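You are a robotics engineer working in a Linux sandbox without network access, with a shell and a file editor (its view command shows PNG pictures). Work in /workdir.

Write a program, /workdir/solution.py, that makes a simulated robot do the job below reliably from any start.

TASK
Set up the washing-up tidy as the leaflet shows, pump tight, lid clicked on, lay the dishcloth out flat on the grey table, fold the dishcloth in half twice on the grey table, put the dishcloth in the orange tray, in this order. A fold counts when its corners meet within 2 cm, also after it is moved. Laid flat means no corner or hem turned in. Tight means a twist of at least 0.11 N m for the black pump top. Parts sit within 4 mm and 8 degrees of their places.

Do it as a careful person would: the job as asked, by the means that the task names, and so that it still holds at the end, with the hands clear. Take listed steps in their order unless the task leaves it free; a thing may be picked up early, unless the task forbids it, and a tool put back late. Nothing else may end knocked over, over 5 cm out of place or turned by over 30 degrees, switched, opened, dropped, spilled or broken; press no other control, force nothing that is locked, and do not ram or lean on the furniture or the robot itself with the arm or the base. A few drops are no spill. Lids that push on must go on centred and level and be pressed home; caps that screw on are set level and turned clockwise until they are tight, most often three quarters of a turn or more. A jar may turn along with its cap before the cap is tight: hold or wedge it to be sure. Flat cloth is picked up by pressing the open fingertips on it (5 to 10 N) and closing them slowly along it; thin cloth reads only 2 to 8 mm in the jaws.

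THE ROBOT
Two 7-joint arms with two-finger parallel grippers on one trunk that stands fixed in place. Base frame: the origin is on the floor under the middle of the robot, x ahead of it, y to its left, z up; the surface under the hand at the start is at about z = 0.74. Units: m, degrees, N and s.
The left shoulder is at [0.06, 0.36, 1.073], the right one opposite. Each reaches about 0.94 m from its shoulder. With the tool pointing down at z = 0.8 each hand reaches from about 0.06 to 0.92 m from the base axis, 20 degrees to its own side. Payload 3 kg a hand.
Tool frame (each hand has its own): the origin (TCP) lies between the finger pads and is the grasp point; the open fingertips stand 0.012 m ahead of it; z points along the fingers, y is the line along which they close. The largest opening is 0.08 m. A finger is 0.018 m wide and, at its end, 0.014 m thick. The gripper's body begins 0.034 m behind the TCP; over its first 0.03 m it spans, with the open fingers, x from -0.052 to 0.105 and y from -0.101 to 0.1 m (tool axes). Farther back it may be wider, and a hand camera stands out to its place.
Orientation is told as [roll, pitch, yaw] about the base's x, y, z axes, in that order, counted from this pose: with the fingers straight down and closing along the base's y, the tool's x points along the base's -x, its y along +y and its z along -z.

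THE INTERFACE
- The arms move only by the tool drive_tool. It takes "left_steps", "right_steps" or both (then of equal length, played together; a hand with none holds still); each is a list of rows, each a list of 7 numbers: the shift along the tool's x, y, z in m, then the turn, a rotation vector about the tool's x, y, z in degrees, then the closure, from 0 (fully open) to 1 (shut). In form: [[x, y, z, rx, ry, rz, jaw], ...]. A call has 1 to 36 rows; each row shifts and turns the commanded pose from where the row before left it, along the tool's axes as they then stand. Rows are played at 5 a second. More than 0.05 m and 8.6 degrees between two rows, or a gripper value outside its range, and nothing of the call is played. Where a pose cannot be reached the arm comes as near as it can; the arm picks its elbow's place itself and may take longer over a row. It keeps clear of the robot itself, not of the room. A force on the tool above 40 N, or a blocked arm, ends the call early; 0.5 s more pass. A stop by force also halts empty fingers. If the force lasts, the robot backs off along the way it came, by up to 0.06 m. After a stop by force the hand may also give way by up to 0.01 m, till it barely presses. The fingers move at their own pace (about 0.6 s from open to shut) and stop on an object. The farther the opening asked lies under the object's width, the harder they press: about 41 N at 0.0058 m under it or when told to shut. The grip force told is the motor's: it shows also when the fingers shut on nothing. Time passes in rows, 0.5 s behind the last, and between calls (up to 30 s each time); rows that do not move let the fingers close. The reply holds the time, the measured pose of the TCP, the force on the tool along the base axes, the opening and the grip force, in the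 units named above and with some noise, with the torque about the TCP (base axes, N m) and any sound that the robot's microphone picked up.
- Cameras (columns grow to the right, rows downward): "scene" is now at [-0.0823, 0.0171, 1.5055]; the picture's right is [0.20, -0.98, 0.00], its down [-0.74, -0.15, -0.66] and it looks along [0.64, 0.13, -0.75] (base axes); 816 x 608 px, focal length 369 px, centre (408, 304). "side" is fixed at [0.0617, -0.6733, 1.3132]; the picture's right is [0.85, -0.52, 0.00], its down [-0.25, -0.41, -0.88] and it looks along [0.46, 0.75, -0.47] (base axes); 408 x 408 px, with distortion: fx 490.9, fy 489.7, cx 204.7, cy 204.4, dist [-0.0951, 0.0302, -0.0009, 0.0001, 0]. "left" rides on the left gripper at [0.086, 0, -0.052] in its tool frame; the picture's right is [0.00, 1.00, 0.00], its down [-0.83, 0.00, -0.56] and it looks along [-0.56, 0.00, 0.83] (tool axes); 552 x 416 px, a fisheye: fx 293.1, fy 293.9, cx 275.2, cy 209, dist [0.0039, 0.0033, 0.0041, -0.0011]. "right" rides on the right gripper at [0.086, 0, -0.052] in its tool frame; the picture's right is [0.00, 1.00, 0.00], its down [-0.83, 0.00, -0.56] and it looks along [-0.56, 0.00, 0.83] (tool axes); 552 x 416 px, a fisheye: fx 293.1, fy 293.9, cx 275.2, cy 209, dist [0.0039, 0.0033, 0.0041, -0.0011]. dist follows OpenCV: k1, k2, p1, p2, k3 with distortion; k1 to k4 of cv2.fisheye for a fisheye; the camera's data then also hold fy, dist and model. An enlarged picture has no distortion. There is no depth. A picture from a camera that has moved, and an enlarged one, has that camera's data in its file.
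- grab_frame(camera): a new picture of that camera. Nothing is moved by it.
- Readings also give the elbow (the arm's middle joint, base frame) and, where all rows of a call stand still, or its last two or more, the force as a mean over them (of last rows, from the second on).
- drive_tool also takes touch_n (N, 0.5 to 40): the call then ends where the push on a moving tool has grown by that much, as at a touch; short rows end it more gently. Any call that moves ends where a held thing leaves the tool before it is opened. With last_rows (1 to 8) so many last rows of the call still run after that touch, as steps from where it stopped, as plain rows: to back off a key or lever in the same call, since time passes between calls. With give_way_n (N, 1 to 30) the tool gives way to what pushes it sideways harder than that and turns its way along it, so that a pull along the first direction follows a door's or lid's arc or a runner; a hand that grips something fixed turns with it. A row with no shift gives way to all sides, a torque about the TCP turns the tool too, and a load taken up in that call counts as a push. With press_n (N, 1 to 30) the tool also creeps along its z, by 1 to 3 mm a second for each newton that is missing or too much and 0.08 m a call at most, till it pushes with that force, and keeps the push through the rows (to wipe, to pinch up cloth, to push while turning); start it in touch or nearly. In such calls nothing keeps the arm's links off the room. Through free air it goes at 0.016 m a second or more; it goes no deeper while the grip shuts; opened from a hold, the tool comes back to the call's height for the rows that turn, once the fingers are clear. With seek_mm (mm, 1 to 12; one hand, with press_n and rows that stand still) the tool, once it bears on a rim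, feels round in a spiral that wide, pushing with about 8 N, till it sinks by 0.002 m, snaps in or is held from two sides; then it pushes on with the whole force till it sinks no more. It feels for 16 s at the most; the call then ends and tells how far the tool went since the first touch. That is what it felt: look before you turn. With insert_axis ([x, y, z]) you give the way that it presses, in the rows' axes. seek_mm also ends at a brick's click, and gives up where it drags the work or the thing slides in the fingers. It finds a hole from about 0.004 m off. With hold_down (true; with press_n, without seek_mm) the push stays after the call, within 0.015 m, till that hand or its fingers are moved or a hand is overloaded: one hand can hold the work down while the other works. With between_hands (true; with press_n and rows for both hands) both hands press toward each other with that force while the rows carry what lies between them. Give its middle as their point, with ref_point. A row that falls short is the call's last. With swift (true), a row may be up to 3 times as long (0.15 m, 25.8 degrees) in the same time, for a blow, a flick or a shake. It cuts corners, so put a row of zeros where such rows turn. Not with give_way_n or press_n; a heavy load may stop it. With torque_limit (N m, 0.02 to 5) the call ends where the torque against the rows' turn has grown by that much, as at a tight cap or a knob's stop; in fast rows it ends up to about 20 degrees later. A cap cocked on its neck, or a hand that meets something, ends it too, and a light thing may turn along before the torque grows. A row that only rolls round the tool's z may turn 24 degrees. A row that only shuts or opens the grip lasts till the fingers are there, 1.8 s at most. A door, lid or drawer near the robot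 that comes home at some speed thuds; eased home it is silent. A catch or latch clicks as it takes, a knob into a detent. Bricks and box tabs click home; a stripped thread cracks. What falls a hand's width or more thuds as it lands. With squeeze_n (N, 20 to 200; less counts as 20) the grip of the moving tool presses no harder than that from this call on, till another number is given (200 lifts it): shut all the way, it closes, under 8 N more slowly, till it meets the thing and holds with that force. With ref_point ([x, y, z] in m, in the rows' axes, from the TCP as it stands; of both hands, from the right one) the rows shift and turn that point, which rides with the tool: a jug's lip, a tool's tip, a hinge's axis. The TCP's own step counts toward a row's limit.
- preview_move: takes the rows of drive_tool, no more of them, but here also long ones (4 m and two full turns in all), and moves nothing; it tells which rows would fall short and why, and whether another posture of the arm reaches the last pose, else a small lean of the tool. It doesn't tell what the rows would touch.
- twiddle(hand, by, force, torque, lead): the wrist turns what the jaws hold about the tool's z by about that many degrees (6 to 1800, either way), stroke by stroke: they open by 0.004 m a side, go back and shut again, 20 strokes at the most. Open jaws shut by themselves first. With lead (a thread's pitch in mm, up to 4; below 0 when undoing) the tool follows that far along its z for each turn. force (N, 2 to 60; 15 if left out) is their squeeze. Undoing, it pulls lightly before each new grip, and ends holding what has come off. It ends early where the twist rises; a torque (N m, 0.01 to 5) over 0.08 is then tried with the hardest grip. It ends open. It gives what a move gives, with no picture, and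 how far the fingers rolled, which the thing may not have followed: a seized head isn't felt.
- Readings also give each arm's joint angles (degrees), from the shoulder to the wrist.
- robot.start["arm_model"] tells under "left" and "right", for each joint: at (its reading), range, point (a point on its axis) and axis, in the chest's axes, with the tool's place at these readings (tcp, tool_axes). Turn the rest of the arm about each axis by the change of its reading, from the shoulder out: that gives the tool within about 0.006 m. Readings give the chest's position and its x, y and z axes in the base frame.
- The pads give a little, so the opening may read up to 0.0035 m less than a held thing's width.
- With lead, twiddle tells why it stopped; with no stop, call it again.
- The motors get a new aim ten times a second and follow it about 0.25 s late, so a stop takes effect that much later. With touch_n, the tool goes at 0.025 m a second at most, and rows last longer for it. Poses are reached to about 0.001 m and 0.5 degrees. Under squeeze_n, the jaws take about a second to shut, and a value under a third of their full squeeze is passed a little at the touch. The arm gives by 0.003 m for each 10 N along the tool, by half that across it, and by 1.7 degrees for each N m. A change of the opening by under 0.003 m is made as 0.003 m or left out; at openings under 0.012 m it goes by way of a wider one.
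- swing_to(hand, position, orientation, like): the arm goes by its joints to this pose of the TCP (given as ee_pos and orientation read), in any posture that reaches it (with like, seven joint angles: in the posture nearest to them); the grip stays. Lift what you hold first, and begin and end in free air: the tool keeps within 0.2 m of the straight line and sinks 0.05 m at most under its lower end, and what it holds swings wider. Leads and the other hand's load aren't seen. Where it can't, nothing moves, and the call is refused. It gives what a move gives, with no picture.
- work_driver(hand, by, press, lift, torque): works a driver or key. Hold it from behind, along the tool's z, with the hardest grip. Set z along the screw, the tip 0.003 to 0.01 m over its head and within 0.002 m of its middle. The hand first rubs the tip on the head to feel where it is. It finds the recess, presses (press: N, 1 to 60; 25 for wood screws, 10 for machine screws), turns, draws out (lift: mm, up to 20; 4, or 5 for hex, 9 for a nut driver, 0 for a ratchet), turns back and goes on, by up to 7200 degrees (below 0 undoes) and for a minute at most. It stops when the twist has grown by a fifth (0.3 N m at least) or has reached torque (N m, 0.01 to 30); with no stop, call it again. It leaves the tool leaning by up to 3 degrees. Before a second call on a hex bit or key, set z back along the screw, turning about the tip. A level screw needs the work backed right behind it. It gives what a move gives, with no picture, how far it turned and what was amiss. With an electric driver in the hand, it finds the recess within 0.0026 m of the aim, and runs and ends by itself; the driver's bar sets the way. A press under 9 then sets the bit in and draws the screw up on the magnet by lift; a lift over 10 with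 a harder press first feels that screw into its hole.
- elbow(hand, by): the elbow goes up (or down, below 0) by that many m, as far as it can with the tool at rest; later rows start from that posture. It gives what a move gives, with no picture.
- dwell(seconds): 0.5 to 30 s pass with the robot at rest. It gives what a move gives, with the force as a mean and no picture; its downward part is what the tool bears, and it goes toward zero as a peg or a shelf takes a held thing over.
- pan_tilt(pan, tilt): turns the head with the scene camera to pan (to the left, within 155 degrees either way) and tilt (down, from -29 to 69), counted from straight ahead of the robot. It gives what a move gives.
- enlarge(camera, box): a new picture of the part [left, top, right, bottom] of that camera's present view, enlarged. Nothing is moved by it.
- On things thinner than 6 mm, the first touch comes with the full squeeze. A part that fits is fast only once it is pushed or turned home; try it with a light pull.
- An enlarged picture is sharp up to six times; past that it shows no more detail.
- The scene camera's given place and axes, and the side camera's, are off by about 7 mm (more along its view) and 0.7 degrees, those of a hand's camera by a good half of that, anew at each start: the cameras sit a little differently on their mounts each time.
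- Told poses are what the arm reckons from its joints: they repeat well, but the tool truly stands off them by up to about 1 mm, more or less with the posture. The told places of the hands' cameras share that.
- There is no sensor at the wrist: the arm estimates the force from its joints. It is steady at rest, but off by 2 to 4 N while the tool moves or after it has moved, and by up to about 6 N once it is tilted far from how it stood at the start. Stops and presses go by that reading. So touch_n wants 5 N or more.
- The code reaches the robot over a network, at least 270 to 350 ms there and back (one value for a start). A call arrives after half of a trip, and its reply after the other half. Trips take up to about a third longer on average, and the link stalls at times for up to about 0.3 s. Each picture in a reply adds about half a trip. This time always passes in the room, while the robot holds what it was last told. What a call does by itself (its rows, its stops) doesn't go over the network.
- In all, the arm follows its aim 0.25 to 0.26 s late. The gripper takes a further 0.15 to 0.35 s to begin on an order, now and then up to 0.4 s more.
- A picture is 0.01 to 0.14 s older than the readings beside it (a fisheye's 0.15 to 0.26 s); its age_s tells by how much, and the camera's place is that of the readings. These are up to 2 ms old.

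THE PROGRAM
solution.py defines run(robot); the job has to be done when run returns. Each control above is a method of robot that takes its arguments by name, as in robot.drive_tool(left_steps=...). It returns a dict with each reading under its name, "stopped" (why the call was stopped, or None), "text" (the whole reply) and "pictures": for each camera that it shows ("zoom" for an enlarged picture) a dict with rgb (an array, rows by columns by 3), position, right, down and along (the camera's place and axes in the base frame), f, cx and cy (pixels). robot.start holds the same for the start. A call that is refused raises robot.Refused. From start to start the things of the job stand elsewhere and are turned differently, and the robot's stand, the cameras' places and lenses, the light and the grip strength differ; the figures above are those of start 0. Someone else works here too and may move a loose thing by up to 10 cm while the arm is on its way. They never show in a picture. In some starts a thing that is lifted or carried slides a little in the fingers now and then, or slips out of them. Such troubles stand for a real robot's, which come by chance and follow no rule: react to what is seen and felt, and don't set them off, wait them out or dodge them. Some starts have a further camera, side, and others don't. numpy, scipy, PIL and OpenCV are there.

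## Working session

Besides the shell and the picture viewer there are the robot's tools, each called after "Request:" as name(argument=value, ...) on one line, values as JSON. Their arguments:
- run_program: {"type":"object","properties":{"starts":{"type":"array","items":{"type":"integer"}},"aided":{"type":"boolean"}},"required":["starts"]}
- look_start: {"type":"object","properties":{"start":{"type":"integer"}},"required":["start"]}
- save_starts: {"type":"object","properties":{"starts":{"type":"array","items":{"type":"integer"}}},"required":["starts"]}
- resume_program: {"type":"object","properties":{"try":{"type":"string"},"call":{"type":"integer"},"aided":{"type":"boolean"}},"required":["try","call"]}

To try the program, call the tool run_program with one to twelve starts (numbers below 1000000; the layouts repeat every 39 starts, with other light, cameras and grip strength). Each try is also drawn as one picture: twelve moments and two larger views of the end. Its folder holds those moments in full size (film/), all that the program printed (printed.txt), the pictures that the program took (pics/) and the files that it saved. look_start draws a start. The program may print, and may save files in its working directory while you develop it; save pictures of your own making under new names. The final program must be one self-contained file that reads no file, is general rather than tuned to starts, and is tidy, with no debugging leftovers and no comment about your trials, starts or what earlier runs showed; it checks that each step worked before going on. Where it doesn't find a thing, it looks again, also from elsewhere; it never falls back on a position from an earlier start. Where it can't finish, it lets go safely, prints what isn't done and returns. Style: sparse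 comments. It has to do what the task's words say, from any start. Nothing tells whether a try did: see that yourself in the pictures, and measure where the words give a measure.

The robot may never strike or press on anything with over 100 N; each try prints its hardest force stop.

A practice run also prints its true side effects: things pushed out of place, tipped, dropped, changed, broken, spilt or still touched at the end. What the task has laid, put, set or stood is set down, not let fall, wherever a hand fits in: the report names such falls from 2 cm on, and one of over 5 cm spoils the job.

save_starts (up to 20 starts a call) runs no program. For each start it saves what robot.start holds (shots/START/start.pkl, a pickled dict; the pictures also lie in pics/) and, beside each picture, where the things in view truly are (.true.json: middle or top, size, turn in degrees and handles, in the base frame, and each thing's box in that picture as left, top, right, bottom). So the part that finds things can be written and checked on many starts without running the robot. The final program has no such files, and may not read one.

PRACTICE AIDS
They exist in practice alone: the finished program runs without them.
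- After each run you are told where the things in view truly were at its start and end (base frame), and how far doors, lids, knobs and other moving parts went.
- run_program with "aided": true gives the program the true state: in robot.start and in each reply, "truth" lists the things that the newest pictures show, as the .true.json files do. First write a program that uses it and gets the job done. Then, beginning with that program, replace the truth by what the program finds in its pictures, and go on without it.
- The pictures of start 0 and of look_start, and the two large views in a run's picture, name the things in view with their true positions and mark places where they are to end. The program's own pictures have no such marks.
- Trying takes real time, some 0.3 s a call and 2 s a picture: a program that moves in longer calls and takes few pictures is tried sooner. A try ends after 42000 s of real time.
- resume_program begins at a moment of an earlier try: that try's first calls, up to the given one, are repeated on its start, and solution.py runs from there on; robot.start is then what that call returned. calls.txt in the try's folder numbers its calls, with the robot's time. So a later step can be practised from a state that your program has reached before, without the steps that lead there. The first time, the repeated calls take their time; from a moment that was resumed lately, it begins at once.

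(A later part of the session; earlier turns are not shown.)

```bash
cd /workdir; cat src/a_core.py
```

```text
"""Sets up the washing-up tidy, lays the dishcloth flat, folds it twice and puts it in the tray."""
from collections import namedtuple
from contextlib import suppress

import cv2
import numpy as np
from scipy import ndimage
from scipy.optimize import least_squares
from scipy.spatial.transform import Rotation

TABLE = 0.74
AHEAD, LEFT, UP = np.eye(3)
OPEN = 0.08
GIVE = 0.00045  # m per N that the arm yields downward


class Trouble(Exception):
    """A step did not work out."""


# ---------------------------------------------------------------- geometry

def vec(*parts):
    return np.hstack(parts).astype(float)


def norm(v):
    return np.linalg.norm(v, axis=-1)


def unit(v):
    return v / np.maximum(norm(v), 1e-12)[..., None]


def wrap(angle, period=360.0):
    return (angle + period / 2) % period - period / 2


def heading(angle):
    a = np.radians(angle)
    return np.stack([np.cos(a), np.sin(a), np.zeros_like(a)], -1)


def bearing(v):
    return np.degrees(np.arctan2(v[..., 1], v[..., 0]))


def at_height(p, z):
    return vec(p[:2], z)


def spin(rotvec):
    return Rotation.from_rotvec(rotvec, degrees=True).as_matrix()


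def spin_of(matrix):
    return Rotation.from_matrix(matrix).as_rotvec(degrees=True)


def tool_axes(yaw, pitch=0.0, roll=0.0):
    return Rotation.from_euler('xyz', [roll, pitch, yaw], degrees=True).as_matrix() * [-1, 1, -1]


def apply(matrix, v):
    return (matrix @ v[..., None])[..., 0]


def spins(rotvecs):
    return spin(rotvecs.reshape(-1, 3)).reshape(rotvecs.shape + (3,))


def lattice(*ranges):
    return np.stack(np.meshgrid(*ranges, indexing='ij'), -1).reshape(-1, len(ranges))


def balls(points, radius=0.0):
    points = np.atleast_2d(points)
    return np.c_[points, np.full(len(points), radius)]


# ---------------------------------------------------------------- obstacles

def box(centre, size, axes=np.eye(3)):
    def distance(points):
        d = np.abs((points - centre) @ axes) - np.asarray(size) / 2
        return norm(np.maximum(d, 0)) + np.minimum(d.max(-1), 0)
    return distance


def cylinder(foot, axis, radius, low, high):
    def distance(points):
        d = points - foot
        along = d @ axis
        across = np.sqrt(np.maximum((d * d).sum(-1) - along ** 2, 0)) - radius
        beyond = np.maximum(low - along, along - high)
        return np.hypot(np.maximum(across, 0), np.maximum(beyond, 0)) + np.minimum(np.maximum(across, beyond), 0)
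    return distance


def half_space(point, normal):
    return lambda points: (points - point) @ normal


def cluster(spheres):
    def distance(points):
        squares = (points ** 2).sum(-1)[..., None] - 2 * points @ spheres[:, :3].T + (spheres[:, :3] ** 2).sum(-1)
        return (np.sqrt(np.maximum(squares, 0)) - spheres[:, 3]).min(-1)
    return distance


def clearance(solids, spheres):
    """Least distance of each set of spheres (..., n, 4) from the solids."""
    least = np.full(spheres.shape[:-2], 1.0)
    for solid in solids:
        least = np.minimum(least, (solid(spheres[..., :3]) - spheres[..., 3]).min(-1))
    return least


def separation(first, second):
    """Least distance between two sets of spheres (..., n, 4)."""
    a, b = first[..., :3], second[..., :3]
    squares = (a ** 2).sum(-1)[..., :, None] - 2 * a @ np.swapaxes(b, -1, -2) + (b ** 2).sum(-1)[..., None, :]
    return (np.sqrt(np.maximum(squares, 0)) - first[..., :, None, 3] - second[..., None, :, 3]).min((-1, -2))


def carried(spheres, pos, axes):
    centres = spheres[:, :3] @ np.swapaxes(axes, -1, -2) + pos[..., None, :]
    return np.concatenate([centres, np.broadcast_to(spheres[:, 3:], centres.shape[:-1] + (1,))], -1)


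def finger_spheres(gap):
    outline = [(0, 0.012), (0.014, 0.012), (0, -0.002), (0.016, -0.002), (0.021, -0.014), (0.027, -0.027)]
    return balls([(x, side * (gap / 2 + y), z) for side in (-1, 1) for x in (-0.009, 0, 0.009) for y, z in outline])


PALM = np.vstack([
    balls(lattice([-0.012, 0.012], np.linspace(-0.093, 0.093, 15), [-0.043]), 0.009),
    balls(lattice([0], np.linspace(-0.082, 0.082, 7), [-0.062, -0.09]), 0.022),
    balls(lattice([-0.043], [-0.008, 0.008], [-0.051, -0.073]), 0.01),
    balls([(0.094, 0, -0.062)], 0.021),
    balls(np.linspace((0.03, 0, -0.09), (0.075, 0, -0.07), 5), 0.009),
    balls(lattice([0], [0], [-0.125, -0.155, -0.2]), 0.046),
    balls(lattice([0], [-0.075, 0.075], [-0.13]), 0.026)])
HULL = np.vstack([PALM[PALM[:, 3] > 0.02], balls(lattice([0], [-0.035, 0, 0.035], [-0.012]), 0.025), balls((-0.038, 0, -0.062), 0.019)])


# ---------------------------------------------------------------- kinematics

class Chain:
    """Kinematics of one arm, for many postures at once (angles in degrees)."""

    def __init__(self, model, chest, chest_axes, side):
        frame = np.array(chest_axes, float).T
        self.at = np.array(model['at'], float)
        self.low, self.high = np.array(model['range'], float).T
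        self.points = np.array(model['point']) @ frame.T + chest
        self.axes = unit(np.array(model['axis']) @ frame.T)
        self.tcp = frame @ model['tcp'] + chest
        self.tool = Rotation.from_matrix(frame @ np.array(model['tool_axes']).T).as_matrix()
        shoulder, _, upper, elbow, wrist, _, last = self.points
        ahead = self.axes[4] * np.sign(self.axes[4] @ (wrist - elbow))
        inward = -side * self.axes[5]
        self.flesh = {
            2: np.vstack([balls(np.linspace(shoulder, upper, 4)[1:], 0.075), balls(elbow + side * 0.05 * self.axes[3], 0.066)]),
            3: np.vstack([balls(elbow - side * 0.05 * self.axes[3], 0.066), balls(wrist - 0.37 * ahead, 0.07)]),
            4: np.vstack([balls([wrist - d * ahead for d in (0.3, 0.24)], 0.064),
                          balls([wrist - d * ahead + s * inward for d, s in ((0.18, 0.04), (0.12, 0.07), (0.06, 0.08))], 0.052),
                          balls(wrist + 0.07 * inward, 0.061)]),
            5: np.vstack([balls(np.linspace(wrist, last - 0.145 * self.tool[:, 2], 3), 0.054), balls(last - 0.045 * self.tool[:, 2], 0.05)])}

    def links(self, q):
        turn, shift, frames = np.eye(3), np.zeros(3), []
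        for i in range(7):
            a = np.radians(q[..., i] - self.at[i])[..., None, None]
            k = np.cross(np.eye(3), self.axes[i])
            step = np.eye(3) + np.sin(a) * k + (1 - np.cos(a)) * (k @ k)
            shift = shift + apply(turn, self.points[i] - step @ self.points[i])
            turn = turn @ step
            frames.append((turn, shift))
        return frames

    def pose(self, q):
        turn, shift = self.links(q)[-1]
        return turn @ self.tcp + shift, turn @ self.tool

    def spheres(self, q):
        frames = self.links(q)
        return np.concatenate([carried(s, frames[i][1], frames[i][0]) for i, s in self.flesh.items()], -2)

    def approach(self, q, pos, axes, rounds, swivel=None):
        """Least joint motion toward the pose; with swivel, the elbow goes that far out of the arm's upright plane."""
        for _ in range(rounds):
            frames = self.links(q)
            points = np.stack([turn @ p + shift for (turn, shift), p in zip(frames, self.points)], -2)
            hinges = np.stack([turn @ a for (turn, _), a in zip(frames, self.axes)], -2)
            turn, shift = frames[-1]
            now = turn @ self.tcp + shift
            twist = 0.5 * np.cross(turn @ self.tool, axes, axis=-2).sum(-1)
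            error = np.concatenate([pos - now, 0.3 * twist], -1)
            slope = np.concatenate([np.cross(hinges, now[..., None, :] - points), 0.3 * hinges], -1)
            if swivel is not None:
                across = unit(np.cross(UP, points[..., 4, :] - self.points[0]))
                out = ((points[..., 3, :] - self.points[0]) * across).sum(-1)
                lever = (np.cross(hinges, points[..., 3:4, :] - points) * across[..., None, :]).sum(-1) * (np.arange(7) < 3)
                error = np.concatenate([error, 0.3 * (swivel - out)[..., None]], -1)
                slope = np.concatenate([slope, 0.3 * lever[..., None]], -1)
            damped = np.swapaxes(slope, -1, -2) @ slope + 2e-5 * np.eye(error.shape[-1])
            step = np.degrees(slope @ np.linalg.solve(damped, error[..., None]))[..., 0]
            q = q + step / np.maximum(np.abs(step).max(-1, keepdims=True) / 25, 1)
        return q

    def solve(self, pos, axes, swivel):
        wrist = pos - 0.207 * axes[..., 2] - self.points[0]
        q = np.zeros(pos.shape[:-1] + (7,)) + [0, 0, 0, 120, 0, 60, 0]
        q[..., 0] = bearing(wrist) * self.axes[0, 2]
        q[..., 1] = np.interp(norm(wrist[..., :2]), [0.3, 0.55, 0.8], [-35, 5, 65])
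        q[..., 3] = np.interp(norm(wrist), [0.3, 0.55, 0.8], [165, 125, 45])
        for _ in range(2):
            turn, _ = self.links(q)[-1]
            now = turn @ self.tool
            rest = np.swapaxes(now, -1, -2) @ axes
            roll = np.degrees(np.arctan2(rest[..., 1, 0] - rest[..., 0, 1], rest[..., 0, 0] + rest[..., 1, 1]))
            q[..., 6] += roll * np.sign(self.axes[6] @ self.tool[:, 2])
            q = self.approach(q, pos, axes, 9, swivel)
        middle = (self.low + self.high) / 2
        return self.approach(middle + wrap(q - middle), pos, axes, 3)

    def follow(self, q, positions, axes):
        """Postures along a path (first index), and for each step whether the arm gets there in comfort."""
        path = []
        for p, a in zip(positions, axes):
            q = self.approach(q, p, a, 3)
            path.append(q)
        path = np.array(path)
        p, a = self.pose(path)
        reached = (norm(p - positions) < 0.001) & (np.abs(a - axes).max((-1, -2)) < 0.01)
        return path, reached & (self.leeway(path) > 3) & (path[..., 3] > 30)

    def leeway(self, q):
        return np.minimum(q - self.low, self.high - q).min(-1)


# ---------------------------------------------------------------- the robot

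Pose = namedtuple('Pose', 'pos axes')
Station = namedtuple('Station', 'cost pos axes above q room tag')


class Hand:
    def __init__(self, body, name, side):
        start = body.robot.start
        self.body, self.name, self.side = body, name, side
        self.chain = Chain(start['arm_model'][name], np.array(start['chest position']), start['chest axes'], side)
        self.load = np.zeros((0, 4))
        self.read(start)
        self.aim = Pose(self.pos, self.axes)
        self.jaw = self.closure

    def read(self, reply):
        if self.name + '_ee_pos' in reply:
            self.pos, angles, self.force, self.torque, self.q = (
                np.array(reply[f'{self.name}_{key}'], float) for key in ('ee_pos', 'orientation', 'ft_force', 'ft_torque', 'joint angles'))
            self.axes = tool_axes(*angles[::-1])
            self.gap = reply[self.name + '_finger_gap']
            self.closure = 1.0 if reply[self.name + '_grasp_force'] > 5 else float(np.clip(1 - self.gap / OPEN, 0, 1))

    @property
    def other(self):
        return self.body.right if self.side > 0 else self.body.left

    def spheres(self, q, load=None):
        load = self.load if load is None else load
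        own = np.vstack([PALM, finger_spheres(self.gap), load])
        return np.concatenate([self.chain.spheres(q), carried(own, *self.chain.pose(q))], -2)

    def hull(self, q):
        return np.concatenate([self.chain.spheres(q), carried(HULL, *self.chain.pose(q))], -2)

    def bulk(self):
        return cluster(self.hull(self.q))

    def stations(self, options, solids, gap, rise, margin=0.003, load=None, near=(), alone=False, keep=40):
        """Ranks tool poses (pos, axes, cost, tag) that can be reached straight down from `rise` above.

        The solids in `near` only have to clear the palm and the arm.
        """
        if not options:
            return []
        pos, axes, cost = (np.array([o[i] for o in options], float) for i in range(3))
        fingers = finger_spheres(gap) if load is None else np.vstack([finger_spheres(gap), load])
        solids, near, mate = list(solids), list(near), [] if alone else [self.other.bulk()]
        room = clearance(solids + near, carried(PALM, pos, axes))
        for share in (0, 0.15, 0.4, 1):
            ok = room > margin
            lifted = pos[ok] + share * rise * UP
            room[ok] = np.minimum(room[ok], clearance(solids, carried(fingers, lifted, axes[ok])))
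            if share:
                room[ok] = np.minimum(room[ok], clearance(solids + near, carried(PALM, lifted, axes[ok])))
        wrist = norm(pos - 0.207 * axes[..., 2] - self.chain.points[0])
        usable = np.flatnonzero((room > margin) & (wrist < 0.81))
        order = usable[np.argsort((cost + crowding(room))[usable])]
        found = []
        for first in range(0, len(order), keep):
            swivels = -self.side * np.array([0, 0.07, 0.15, -0.07])
            index = np.repeat(order[first:first + keep], len(swivels))
            swivel = np.tile(swivels, len(index) // len(swivels))
            heights = np.linspace(0, rise, 2 + int(rise / 0.03))[:, None, None] * UP
            q = self.chain.solve(pos[index], axes[index], swivel)
            path, fine = self.chain.follow(q, pos[index] + heights, np.broadcast_to(axes[index], (len(heights),) + axes[index].shape))
            arm_room = clearance(solids + near + mate, self.chain.spheres(path)).min(0)
            hand_room = clearance(mate, carried(PALM, pos[index] + heights, axes[index])).min(0)
            strain = (np.maximum(15 - self.chain.leeway(path).min(0), 0) / 10 + np.maximum(12 - np.abs(path[..., 5]).min(0), 0) / 6
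                      + np.maximum(45 - path[..., 3].min(0), 0) / 15 + np.abs(path[-1] - self.q).max(-1) / 300 + (q[:, 2] / 90) ** 2)
            total = cost[index] + crowding(room[index]) + crowding(np.minimum(arm_room, hand_room) / 2) + strain
            for k in np.flatnonzero(fine.all(0) & (arm_room > margin + 0.003) & (hand_room > 0.01)):
                i = index[k]
                found.append(Station(total[k], pos[i], axes[i], pos[i] + rise * UP, path[-1, k], room[i], options[i][3]))
            if len(found) > 5:
                break
        return sorted(found, key=lambda s: s.cost)

    def swing_room(self, start, end, solids, level):
        """Clearance of a move by the joints, or -1 if it strays or tips what is held."""
        q = np.linspace(start, end, 3 + int(np.abs(end - start).max() / 4))
        pos, axes = self.chain.pose(q)
        line = np.linspace(pos[0], pos[-1], 20)
        stray = norm(pos[:, None] - line).min(1).max() > 0.17 or pos[:, 2].min() < min(pos[0, 2], pos[-1, 2]) - 0.04
        if stray or (level and (axes[:, 2] @ axes[0, 2]).min() < np.cos(np.radians(level))):
            return -1
        room = clearance(solids, self.spheres(q))
        needed = np.minimum(np.minimum(room[0] + 0.002 * np.arange(len(q)), room[-1] + 0.002 * np.arange(len(q))[::-1]) - 0.003, 0.025)
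        return (room - needed).min()

    def route(self, goal, solids, level, detour):
        solids = list(solids) + [self.other.bulk()]
        if not detour and self.swing_room(self.q, goal, solids, level) > 0:
            return [goal]
        (start_pos, start_axes), (end_pos, end_axes) = self.chain.pose(self.q), self.chain.pose(goal)
        random = np.random.default_rng(detour)
        for attempt in range(13 * detour, 60):
            count = 1 + attempt % 3
            shares = (np.arange(count) + random.uniform(0.2, 0.8, count) if attempt > 2 else np.arange(count) + 0.5) / count
            q = self.q + shares[:, None] * (goal - self.q)
            pos = start_pos + shares[:, None] * (end_pos - start_pos)
            pos = pos + [0, -0.03 * self.side, 0.03] + random.uniform(-1, 1, (count, 3)) * min(0.004 * attempt, 0.12) + 0.002 * attempt * UP
            axes = self.chain.pose(q)[1]
            if level:
                lean = np.cross(apply(axes, start_axes[2]), UP)
                axes = spin(np.degrees(np.arcsin(np.clip(norm(lean), 0, 1)))[:, None] * unit(lean)) @ axes
            q = self.chain.approach(q, pos, axes, 8)
            stops = [self.q, *q, goal]
            free = self.chain.leeway(q).min() > 3 and clearance(solids, self.spheres(q)).min() > 0.02
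            if free and all(self.swing_room(a, b, solids, level) > 0 for a, b in zip(stops, stops[1:])):
                return stops[1:]
        return None

    def swing(self, stations, solids, level=None):
        """Goes above the first of the stations to which there is a free way."""
        queue = [(station, 0) for station in stations[:8]]
        for station, detour in queue:
            route = self.route(station.q, solids, level, detour)
            if route is None:
                continue
            try:
                for q in route:
                    pos, axes = (station.above, station.axes) if q is route[-1] else self.chain.pose(q)
                    angles = Rotation.from_matrix(axes * [-1, 1, -1]).as_euler('xyz', degrees=True)
                    reply = self.body.call('swing_to', hand=self.name, position=pos.tolist(), orientation=angles.tolist(), like=q.tolist())
                    self.aim = Pose(self.pos, self.axes) if reply['stopped'] else Pose(pos, axes)
                    if reply['stopped']:
                        raise Trouble(f'the {self.name} arm was stopped: {reply["stopped"]}')
                return station
            except self.body.robot.Refused as e:
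                log('   REFUSED', e)  #DEV
                queue.append((station, detour + 1))
        raise Trouble(f'there is no free way for the {self.name} arm')

    def go_home(self, solids):
        pos = vec(0.4, 0.36 if self.side > 0 else -0.48, 1.1)
        if norm(self.pos - pos) > 0.03:
            self.swing(self.stations([(pos, tool_axes(yaw), abs(yaw) / 50, None) for yaw in (0, -20, 20)], solids, self.gap, 0.0), solids)

    def park(self, solids):
        try:
            self.go_home(solids)
        except Trouble:
            self.other.go_home(solids)
            self.go_home(solids)

    def rows(self, poses):
        rows = []
        for pos, axes, jaw in poses:
            rows.append([*((pos - self.aim.pos) @ self.aim.axes).tolist(), *spin_of(self.aim.axes.T @ axes).tolist(), float(jaw)])
            self.aim, self.jaw = Pose(pos, axes), float(jaw)
        return rows

    def resync(self, stopped, pressed):
        """Rows count from the commanded pose, which stops and presses shift."""
        if stopped:
            self.aim = Pose(self.pos, self.axes)
            if abs(self.closure - self.jaw) > 0.05:
                self.jaw = self.closure
        elif pressed:
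            self.aim = Pose(self.pos - GIVE * self.force[2] * UP, self.aim.axes)
        elif norm(self.force) < 7 and (norm(self.aim.pos - self.pos) > 0.005 or norm(spin_of(self.aim.axes @ self.axes.T)) > 1.5):
            self.aim = Pose(self.pos, self.axes)

    def path(self, pos=None, axes=None, step=0.03, turn=7.0, count=1, start=None):
        start = start or self.aim
        shift = np.zeros(3) if pos is None else pos - start[0]
        rotvec = np.zeros(3) if axes is None else spin_of(axes @ start[1].T)
        count = int(max(count, np.ceil(norm(shift) / step), np.ceil(norm(rotvec) / turn)))
        return [(start[0] + s * shift, spin(s * rotvec) @ start[1], self.jaw) for s in np.arange(1, count + 1) / count]

    def move(self, pos=None, axes=None, step=0.03, turn=7.0, count=1, **options):
        return self.body.play({self: self.path(pos, axes, step, turn, count)}, **options)

    def set_gap(self, gap, **options):
        self.jaw = float(np.clip(1 - gap / OPEN, 0, 1))
        return self.move(**options)

    def press(self, force, rows, **options):
        return self.move(count=rows, press_n=force, insert_axis=(-UP @ self.axes).tolist(), **options)


def crowding(room):
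    return 3 * np.exp(-np.maximum(room, 0) / 0.007)


class Body:
    def __init__(self, robot):
        self.robot = robot
        self.left, self.right = Hand(self, 'left', 1), Hand(self, 'right', -1)
        self.heard = ''

    def call(self, control, **arguments):
        reply = getattr(self.robot, control)(**arguments)
        self.left.read(reply)
        self.right.read(reply)
        self.heard += str(reply.get('heard') or '')
        trace(self, control, arguments, reply)  #DEV
        return reply

    def play(self, paths, **options):
        rows = {hand.name + '_steps': hand.rows(poses) for hand, poses in paths.items()}
        for first in range(0, len(next(iter(rows.values()))), 36):
            reply = self.call('drive_tool', **{key: r[first:first + 36] for key, r in rows.items()}, **options)
            if reply['stopped']:
                break
        for hand in paths:
            hand.resync(reply['stopped'], 'press_n' in options)
        return reply
```

```bash
cd /workdir; cat src/b_room.py src/c_view.py src/h_run.py src/g_courses.py
```

```text
# ---------------------------------------------------------------- the things

# Round parts as stacked cylinders (radius, from, to) on their own z axis; the pump's spout lies along its x.
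ROUND = {
    'bottle': [(0.025, 0, 0.076), (0.02, 0.076, 0.082), (0.013, 0.082, 0.0993)],
    'dish': [(0.028, 0, 0.028)],
    'brush': [(0.0235, 0, 0.03), (0.016, 0.03, 0.064)],
    'tin': [(0.022, 0, 0.075)],
    'lid': [(0.0225, 0, 0.017)],
    'pump': [(0.003, 0, 0.05), (0.017, 0.05, 0.066), (0.01, 0.066, 0.09)]}
BOXES = {'base': (0.216, 0.08, 0.022), 'block': (0.048, 0.048, 0.056), 'tray': (0.19, 0.24, 0.022)}
WELLS = {'bottle': (-0.07, 0.026), 'dish': (0.0, 0.029), 'tin': (0.07, 0.023)}
STACKED = {'pump': ('bottle', 0.04), 'brush': ('dish', 0.004), 'lid': ('tin', 0.069)}
# In the leaflet's order: the heights to grip each part at, its width there, and how much higher it stands on the rim of its seat.
Part = namedtuple('Part', 'grips width rim')
PARTS = {'bottle': Part((0.069, 0.074), 0.05, 0.016), 'pump': Part((0.062,), 0.034, 0.0095), 'dish': Part((0.029,), 0.056, 0.016),
         'brush': Part((0.052,), 0.032, 0.024), 'tin': Part((0.052, 0.062), 0.044, 0.016), 'lid': Part((0.0185,), 0.045, 0.006)}
WELL_FLOOR = 0.006
COLLAR = 0.058


def upright(pos, yaw=0.0):
    return Pose(np.array(pos, float), spin(yaw * UP))


def on(pose, local):
    return pose.pos + np.asarray(local, float) @ pose.axes.T


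def solids_of(name, pose):
    if name in BOXES:
        return [box(on(pose, UP * BOXES[name][2] / 2), BOXES[name], pose.axes)]
    solids = [cylinder(pose.pos, pose.axes[:, 2], *part) for part in ROUND[name]]
    if name == 'pump':
        solids.append(box(on(pose, (0.02, 0, 0.086)), (0.028, 0.008, 0.008), pose.axes))
    return solids


def spheres_of(name, pose):
    rims = [(r * np.cos(a), r * np.sin(a), z) for r, *ends in ROUND[name] for z in ends for a in np.arange(8) * np.pi / 4]
    return balls(on(pose, rims), 0.002)


class Room:
    """What is known of where things are. The table stands square to the robot, between a wall on the left and a counter."""

    def __init__(self):
        self.things, self.fitted, self.lifted, self.offered = {}, [], set(), None
        self.front, self.wall = 0.24, 0.53
        self.cloth = np.zeros((0, 4))

    def solids(self, *without):
        solids = [half_space(TABLE * UP, UP), half_space(vec(0, self.wall, 0), vec(0, -1, 0)),
                  half_space(vec(self.front + 0.71, 0, 0), vec(-1, 0, 0)),
                  box(vec(self.front + 0.4, self.wall - 1.4, 0.5), (0.9, 1.0, 0.86)),
                  box(vec(-0.03, 0, TABLE / 2), (0.36, 1.1, TABLE)), cylinder(vec(-0.15, 0, 0), UP, 0.1, 0, 1.7)]
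        if 'base' not in self.things:
            return solids + [box(vec(0.7, 0.1, TABLE), (0.9, 1.2, 0.25)), box(vec(0.9, 0.3, TABLE), (0.4, 0.8, 0.56))]
        solids.append(box(vec(self.leaflet_foot() + 0.096, self.wall - 0.29, TABLE + 0.1325), (0.012, 0.58, 0.335), spin([0, 36, 0])))
        if len(self.cloth) and 'cloth' not in without:
            solids.append(cluster(self.cloth))
        return solids + [s for name, pose in self.things.items() if name not in without for s in solids_of(name, pose)]

    def leaflet_foot(self):
        """The leaflet leans back from a line behind the base."""
        return max(self.front + 0.45, on(self.things['base'], lattice([-0.108, 0.108], [-0.04, 0.04], [0]))[:, 0].max())

    def seat(self, name):
        if name in WELLS:
            return on(self.things['base'], (WELLS[name][0], 0, WELL_FLOOR))
        holder, height = STACKED[name]
        return self.things[holder].pos + height * UP

    def place(self, name, pose):
        """Notes where a thing is; what is fitted to the base goes along with it."""
        self.things[name] = pose
        for part in self.fitted * (name == 'base'):
            self.things[part] = Pose(self.seat(part), self.things[part].axes)
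# ---------------------------------------------------------------- pictures

LENS_AT = vec(0.086, 0, -0.052)
CLEAR_SIGHT = unit(vec(-0.375, 0, 0.927))  # middle of what a hand camera sees past the fingers


class View:
    """A picture and its camera; `mount` corrects the camera's place and turn in the frame `holder`."""

    def __init__(self, picture, holder=np.eye(3), mount=np.zeros(6)):
        self.rgb = np.asarray(picture['rgb'], np.float32)
        self.told = Pose(vec(picture['position']), Rotation.from_matrix(np.c_[picture['right'], picture['down'], picture['along']]).as_matrix())
        self.focal = vec(picture['f'], picture.get('fy', picture['f']))
        self.centre = vec(picture['cx'], picture['cy'])
        self.fisheye = np.r_[1, picture['dist']][::-1] if picture.get('model') == 'fisheye' else None
        self.holder = holder
        self.correct(mount)

    def correct(self, mount):
        self.pos = self.told.pos + self.holder @ mount[:3]
        self.axes = spin(self.holder @ mount[3:]) @ self.told.axes

    def project(self, points):
        d = (points - self.pos) @ self.axes
        if self.fisheye is None:
            return self.centre + self.focal * d[..., :2] / np.maximum(d[..., 2:], 1e-6)
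        off = np.maximum(norm(d[..., :2]), 1e-9)
        angle = np.arctan2(off, d[..., 2])
        return self.centre + self.focal * d[..., :2] * (angle * np.polyval(self.fisheye, angle ** 2) / off)[..., None]

    def rays(self, pixels):
        flat = (pixels - self.centre) / self.focal
        depth = np.ones(flat.shape[:-1])
        if self.fisheye is not None:
            angle = off = np.maximum(norm(flat), 1e-9)
            for _ in range(4):
                angle = off / np.polyval(self.fisheye, angle ** 2)
            depth = off / np.tan(angle)
        return unit(np.concatenate([flat, depth[..., None]], -1)) @ self.axes.T

    def on_plane(self, pixels, z):
        rays = self.rays(pixels)
        return self.pos + rays * ((z - self.pos[2]) / rays[..., 2])[..., None]

    def shows(self, points):
        pixels = self.project(points)
        return pixels.min() > 8 and (self.rgb.shape[1::-1] - pixels).min() > 8

    def sample(self, points, image=None):
        pixels = self.project(points).astype(np.float32)
        return cv2.remap(self.rgb if image is None else image, pixels[..., 0], pixels[..., 1], cv2.INTER_LINEAR)


def disc(radius):
    return cv2.getStructuringElement(cv2.MORPH_ELLIPSE, (2 * radius + 1,) * 2)


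def ground_grid(centre, half, step, yaw=0.0):
    """Points of a level square, rows running against its x and columns against its y."""
    line = -np.arange(-half, half + step / 2, step)
    return centre + line[:, None, None] * heading(yaw) + line[None, :, None] * heading(yaw + 90)


def viewpoints(target, distance, leans=(0, 10, 20), yaws=np.arange(-180, 180, 15.0)):
    options = []
    for lean in leans:
        for yaw in yaws:
            axes = tool_axes(yaw, 22 - lean)
            options.append((target - axes @ (distance * CLEAR_SIGHT + LENS_AT), axes, abs(lean - leans[0]) / 10, None))
    return options
def run(robot):
    body, room = Body(robot), Room()
    eyes = Eyes(body, room)
    jobs = {'setting up the tidy': Tidy, 'laying out, folding and stowing the dishcloth': Laundry}
    if start_no() in _LOG.get('cloth first', ()): jobs = dict(list(jobs.items())[::-1])  #DEV
    try:
        eyes.explore()
        for job, worker in list(jobs.items()):
            worker(body, room, eyes).work()
            del jobs[job]
            log('DONE', job)  #DEV
        print('The tidy is set up and the folded dishcloth is in the tray.')
    except (Trouble, robot.Refused) as trouble:
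        log('FAILED', trouble)  #DEV
        print(f'Not done: {"; ".join(jobs)} ({trouble}).')
    for hand in (body.left, body.right):
        with suppress(Trouble):
            hand.park(room.solids())
# ---------------------------------------------------------------- courses for one hand or both

# A way is a list of marks; the jaws close along the bearing `closing`, and `pace` is the length of a row.
Mark = namedtuple('Mark', 'pos closing tilt gap pace')
Step = namedtuple('Step', 'pos axes gap pace')
Course = namedtuple('Course', 'cost steps tag station', defaults=[None, None])
AWKWARD = 19


def steps_of(hand, way, flip, lean=0.0):
    """The fingertips tilt toward the closing bearing and lean to its left; high up, they also lean to keep the wrist in easy reach."""
    pos, closing, tilt, gap, pace = (np.array(column, float) for column in zip(*way))
    ahead, height = heading(closing), pos[:, 2] - TABLE
    axes = spin(tilt[:, None] * np.cross(ahead, UP)) @ spin((lean * ahead.T).T) @ spin((closing + flip)[:, None] * UP) @ tool_axes(0)
    wrist = pos - 0.207 * axes[..., 2] - hand.chain.points[0]
    far = np.clip(norm(wrist) - 0.755, 0, 0.1) * np.clip((height - 0.05) / 0.05, 0, 1)
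    near = np.clip(0.28 - wrist[:, 0], 0, 0.11) * np.clip((height - 0.08) / 0.12, 0, 1)
    ease = far[:, None] * unit(np.cross(wrist, UP)) + near[:, None] * LEFT
    return list(map(Step, pos, spin(300 * ease * (gap == 0)[:, None]) @ axes, gap, pace))


def refined(pos, axes):
    """Paths (first index) with poses put in so that no step is long, and where the given poses now are."""
    more, given = [(pos[0], axes[0])], [0]
    for i in range(len(pos) - 1):
        shift, turn = pos[i + 1] - pos[i], spin_of(axes[i + 1] @ np.swapaxes(axes[i], -1, -2))
        count = int(np.ceil(max(norm(shift).max() / 0.05, norm(turn).max() / 12) - 0.001))
        more += [(pos[i] + n / count * shift, spin(n / count * turn) @ axes[i]) for n in range(1, count + 1)]
        given.append(len(more) - 1)
    return *map(np.array, zip(*more)), np.array(given)


class Crew:
    """Chooses among courses and plays them. A plan gives a course for each hand that takes part."""

    def __init__(self, body, room):
        self.body, self.room, self.hands = body, room, (body.left, body.right)

    def rank(self, hand, courses, without, from_here=False):
        """The courses that the arm follows best, their costs, and the room that they take at each step."""
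        level, *solids = self.room.solids('cloth', *without)
        options = [(c.steps[0].pos, c.steps[0].axes, c.cost, n) for n, c in enumerate(courses)]
        if from_here:
            stations = [Station(cost, hand.pos, hand.axes, hand.pos, hand.q, None, n) for *_, cost, n in options]
        else:
            stations = hand.stations(options, [level] + solids, courses[0].steps[0].gap, 0.05, alone=True, keep=len(options))
        if not stations:
            raise Trouble(f'the {hand.name} hand cannot get there')
        poses = [[(s.above, s.axes)] + courses[s.tag].steps for s in stations]
        pos, axes, given = refined(*(np.array([[pose[i] for pose in row] for row in poses]).swapaxes(0, 1) for i in range(2)))
        q, fine = hand.chain.follow(np.array([s.q for s in stations]), pos, axes)
        cost = (np.array([s.cost for s in stations]) + np.maximum(20 - hand.chain.leeway(q).min(0), 0) / 10
                + np.maximum(50 - q[..., 3].min(0), 0) / 6 + np.maximum(10 - np.abs(q[..., 5]).min(0), 0) / 3 + 40 * ~fine.all(0))
        order = np.argsort(cost)
        keep = order[np.sort(np.unique([stations[i].tag for i in order], return_index=True)[1])][:48]
        q, pos, axes = q[:, keep], pos[:, keep], axes[:, keep]
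        table = box(vec(self.room.front + 0.5, 0, TABLE - 0.1), (1, 2, 0.2))
        fingers = np.array([carried(finger_spheres(step.gap), pos[i], axes[i]) for step, i in zip(courses[0].steps, given[1:])])
        room = np.vstack([clearance(solids + [table], hand.chain.spheres(q)) / 2, clearance(solids + [table], carried(PALM, pos, axes)),
                          clearance(solids, fingers)]).min(0)
        ranked = [courses[stations[i].tag]._replace(station=stations[i]) for i in keep]
        return ranked, cost[keep] + crowding(room) + 40 * (room < 0.003), hand.hull(q[given])

    def together(self, courses, from_here=False):
        """The cheapest plan for both hands, from a function that lists a hand's courses."""
        (lefts, left_costs, left_hulls), (rights, right_costs, right_hulls) = (self.rank(hand, courses(hand), (), from_here) for hand in self.hands)
        apart = np.array([separation(left_hulls[:, i, None], right_hulls).min(0) for i in range(len(lefts))])
        costs = left_costs[:, None] + right_costs + crowding(apart / 2) + 40 * (apart < 0.004)
        i, j = np.unravel_index(costs.argmin(), costs.shape)
        log('   PLAN both %.1f' % costs[i, j], lefts[i].tag, rights[j].tag, 'apart %.3f' % apart[i, j])  #DEV
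        if costs[i, j] > AWKWARD:
            raise Trouble('the hands cannot do that together')
        return dict(zip(self.hands, (lefts[i], rights[j])))

    def alone(self, courses, *without, hands=None):
        best = AWKWARD, None
        for hand in hands or self.hands:
            try:
                ranked, costs, _ = self.rank(hand, courses(hand), without)
            except Trouble:
                continue
            if costs.min() < best[0]:
                best = costs.min(), {hand: ranked[costs.argmin()]}
        if not best[1]:
            raise Trouble('neither hand can do that')
        log('   PLAN %s %.1f' % (next(iter(best[1])).name, best[0]), next(iter(best[1].values())).tag)  #DEV
        return best[1]

    def arrive(self, plan):
        """The hands come one after the other, a little wide of their places, and then to their first steps."""
        self.body.play({hand: [(*hand.aim, 1 - course.steps[0].gap / OPEN)] for hand, course in plan.items()})
        middle, hands = np.mean([course.station.pos for course in plan.values()], 0), list(plan)[::-1]
        hands[0].other.park(self.room.solids())
        for hand in hands:
            station = plan[hand].station
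            places = station.above + np.array([0.04, 0.08, 0.12, 0.16])[:, None] * (unit(at_height(station.pos - middle, 0)) + UP / 2)
            postures, fine = hand.chain.follow(station.q, places, [station.axes] * len(places))
            fine &= clearance(self.room.solids(), hand.hull(postures)) > 0.01
            hand.swing([station._replace(above=p, q=q) for p, q in zip(places[fine], postures[fine])] + [station], self.room.solids())
        self.play({hand: [c.steps[0]._replace(pos=c.station.above), c.steps[0]] for hand, c in plan.items()})

    def play(self, steps, **options):
        """Gives whether a touch has ended the steps; where the cloth slips out, they go on."""
        paths = {hand: [(*hand.aim, hand.jaw)] for hand in steps}
        for goals in zip(*steps.values()):
            goals = dict(zip(steps, goals))
            count = max(max(len(hand.path(goal.pos, goal.axes, goal.pace, 8.0, start=paths[hand][-1])),
                            abs(OPEN * (1 - paths[hand][-1][2]) - goal.gap) / (2 * goal.pace)) for hand, goal in goals.items())
            for hand, goal in goals.items():
                poses = hand.path(goal.pos, goal.axes, 1, 180, round(count), paths[hand][-1])
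                jaws = np.linspace(paths[hand][-1][2], 1 - goal.gap / OPEN, len(poses) + 1)[1:]
                paths[hand] += [(pos, axes, jaw) for (pos, axes, _), jaw in zip(poses, jaws)]
        stopped = self.body.play({hand: path[1:] for hand, path in paths.items()}, **options)['stopped'] or ''
        if 'left the tool' in stopped:
            log('   SLIP')  #DEV
            for hand in steps:
                hand.jaw = 1.0
            done = 1 + np.argmin([norm(step.pos - hand.pos) + 10 * step.gap for step in steps[hand]])
            return done < len(steps[hand]) and self.play({hand: rest[done:] for hand, rest in steps.items()}, **options)
        if stopped and 'touch_n' not in options:
            raise Trouble('a hand was stopped: ' + stopped)
        return bool(stopped)

    def perform(self, plan, first, last=None, **options):
        return self.play({hand: course.steps[first:last] for hand, course in plan.items()}, **options)

    def bear(self, plan, force, last):
        """Goes down to the second step till each hand bears with about that force, and on to the last step at that height."""
        rest = {hand: hand.force[2] for hand in plan}
        sinks = {hand: 0.7 * GIVE * force - 0.009 * norm(hand.axes[:2, 2]) for hand in plan}
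        lowered = lambda hand, steps: [step._replace(pos=step.pos - sinks[hand] * UP) for step in steps]
        for _ in range(4):
            self.play({hand: lowered(hand, course.steps[1:2] * 2) for hand, course in plan.items()})
            missing = {hand: force - (hand.force[2] - rest[hand] + (hand.pos[2] - hand.aim.pos[2]) / GIVE) / 2 for hand in plan}
            if max(map(abs, missing.values())) < 0.3 * force + 0.5:
                break
            sinks = {hand: sinks[hand] + GIVE * missing[hand] for hand in plan}
        self.play({hand: lowered(hand, course.steps[2:last]) for hand, course in plan.items()})

    def check_grip(self, plan, least, most):
        """Backs out unless the jaws of each hand are between these openings."""
        if any(hand.gap > most for hand in plan):
            self.body.play({hand: hand.path(count=3) for hand in plan})
        log('   HELD', [hand.gap for hand in plan])  #DEV
        if not all(least < hand.gap < most for hand in plan):
            self.back_out(plan)
            raise Trouble('the grip has missed')

    def back_out(self, plan):
        self.play({hand: [c.steps[0]._replace(pos=pos) for pos in (hand.pos, c.steps[0].pos, c.station.above)] for hand, c in plan.items()})
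```

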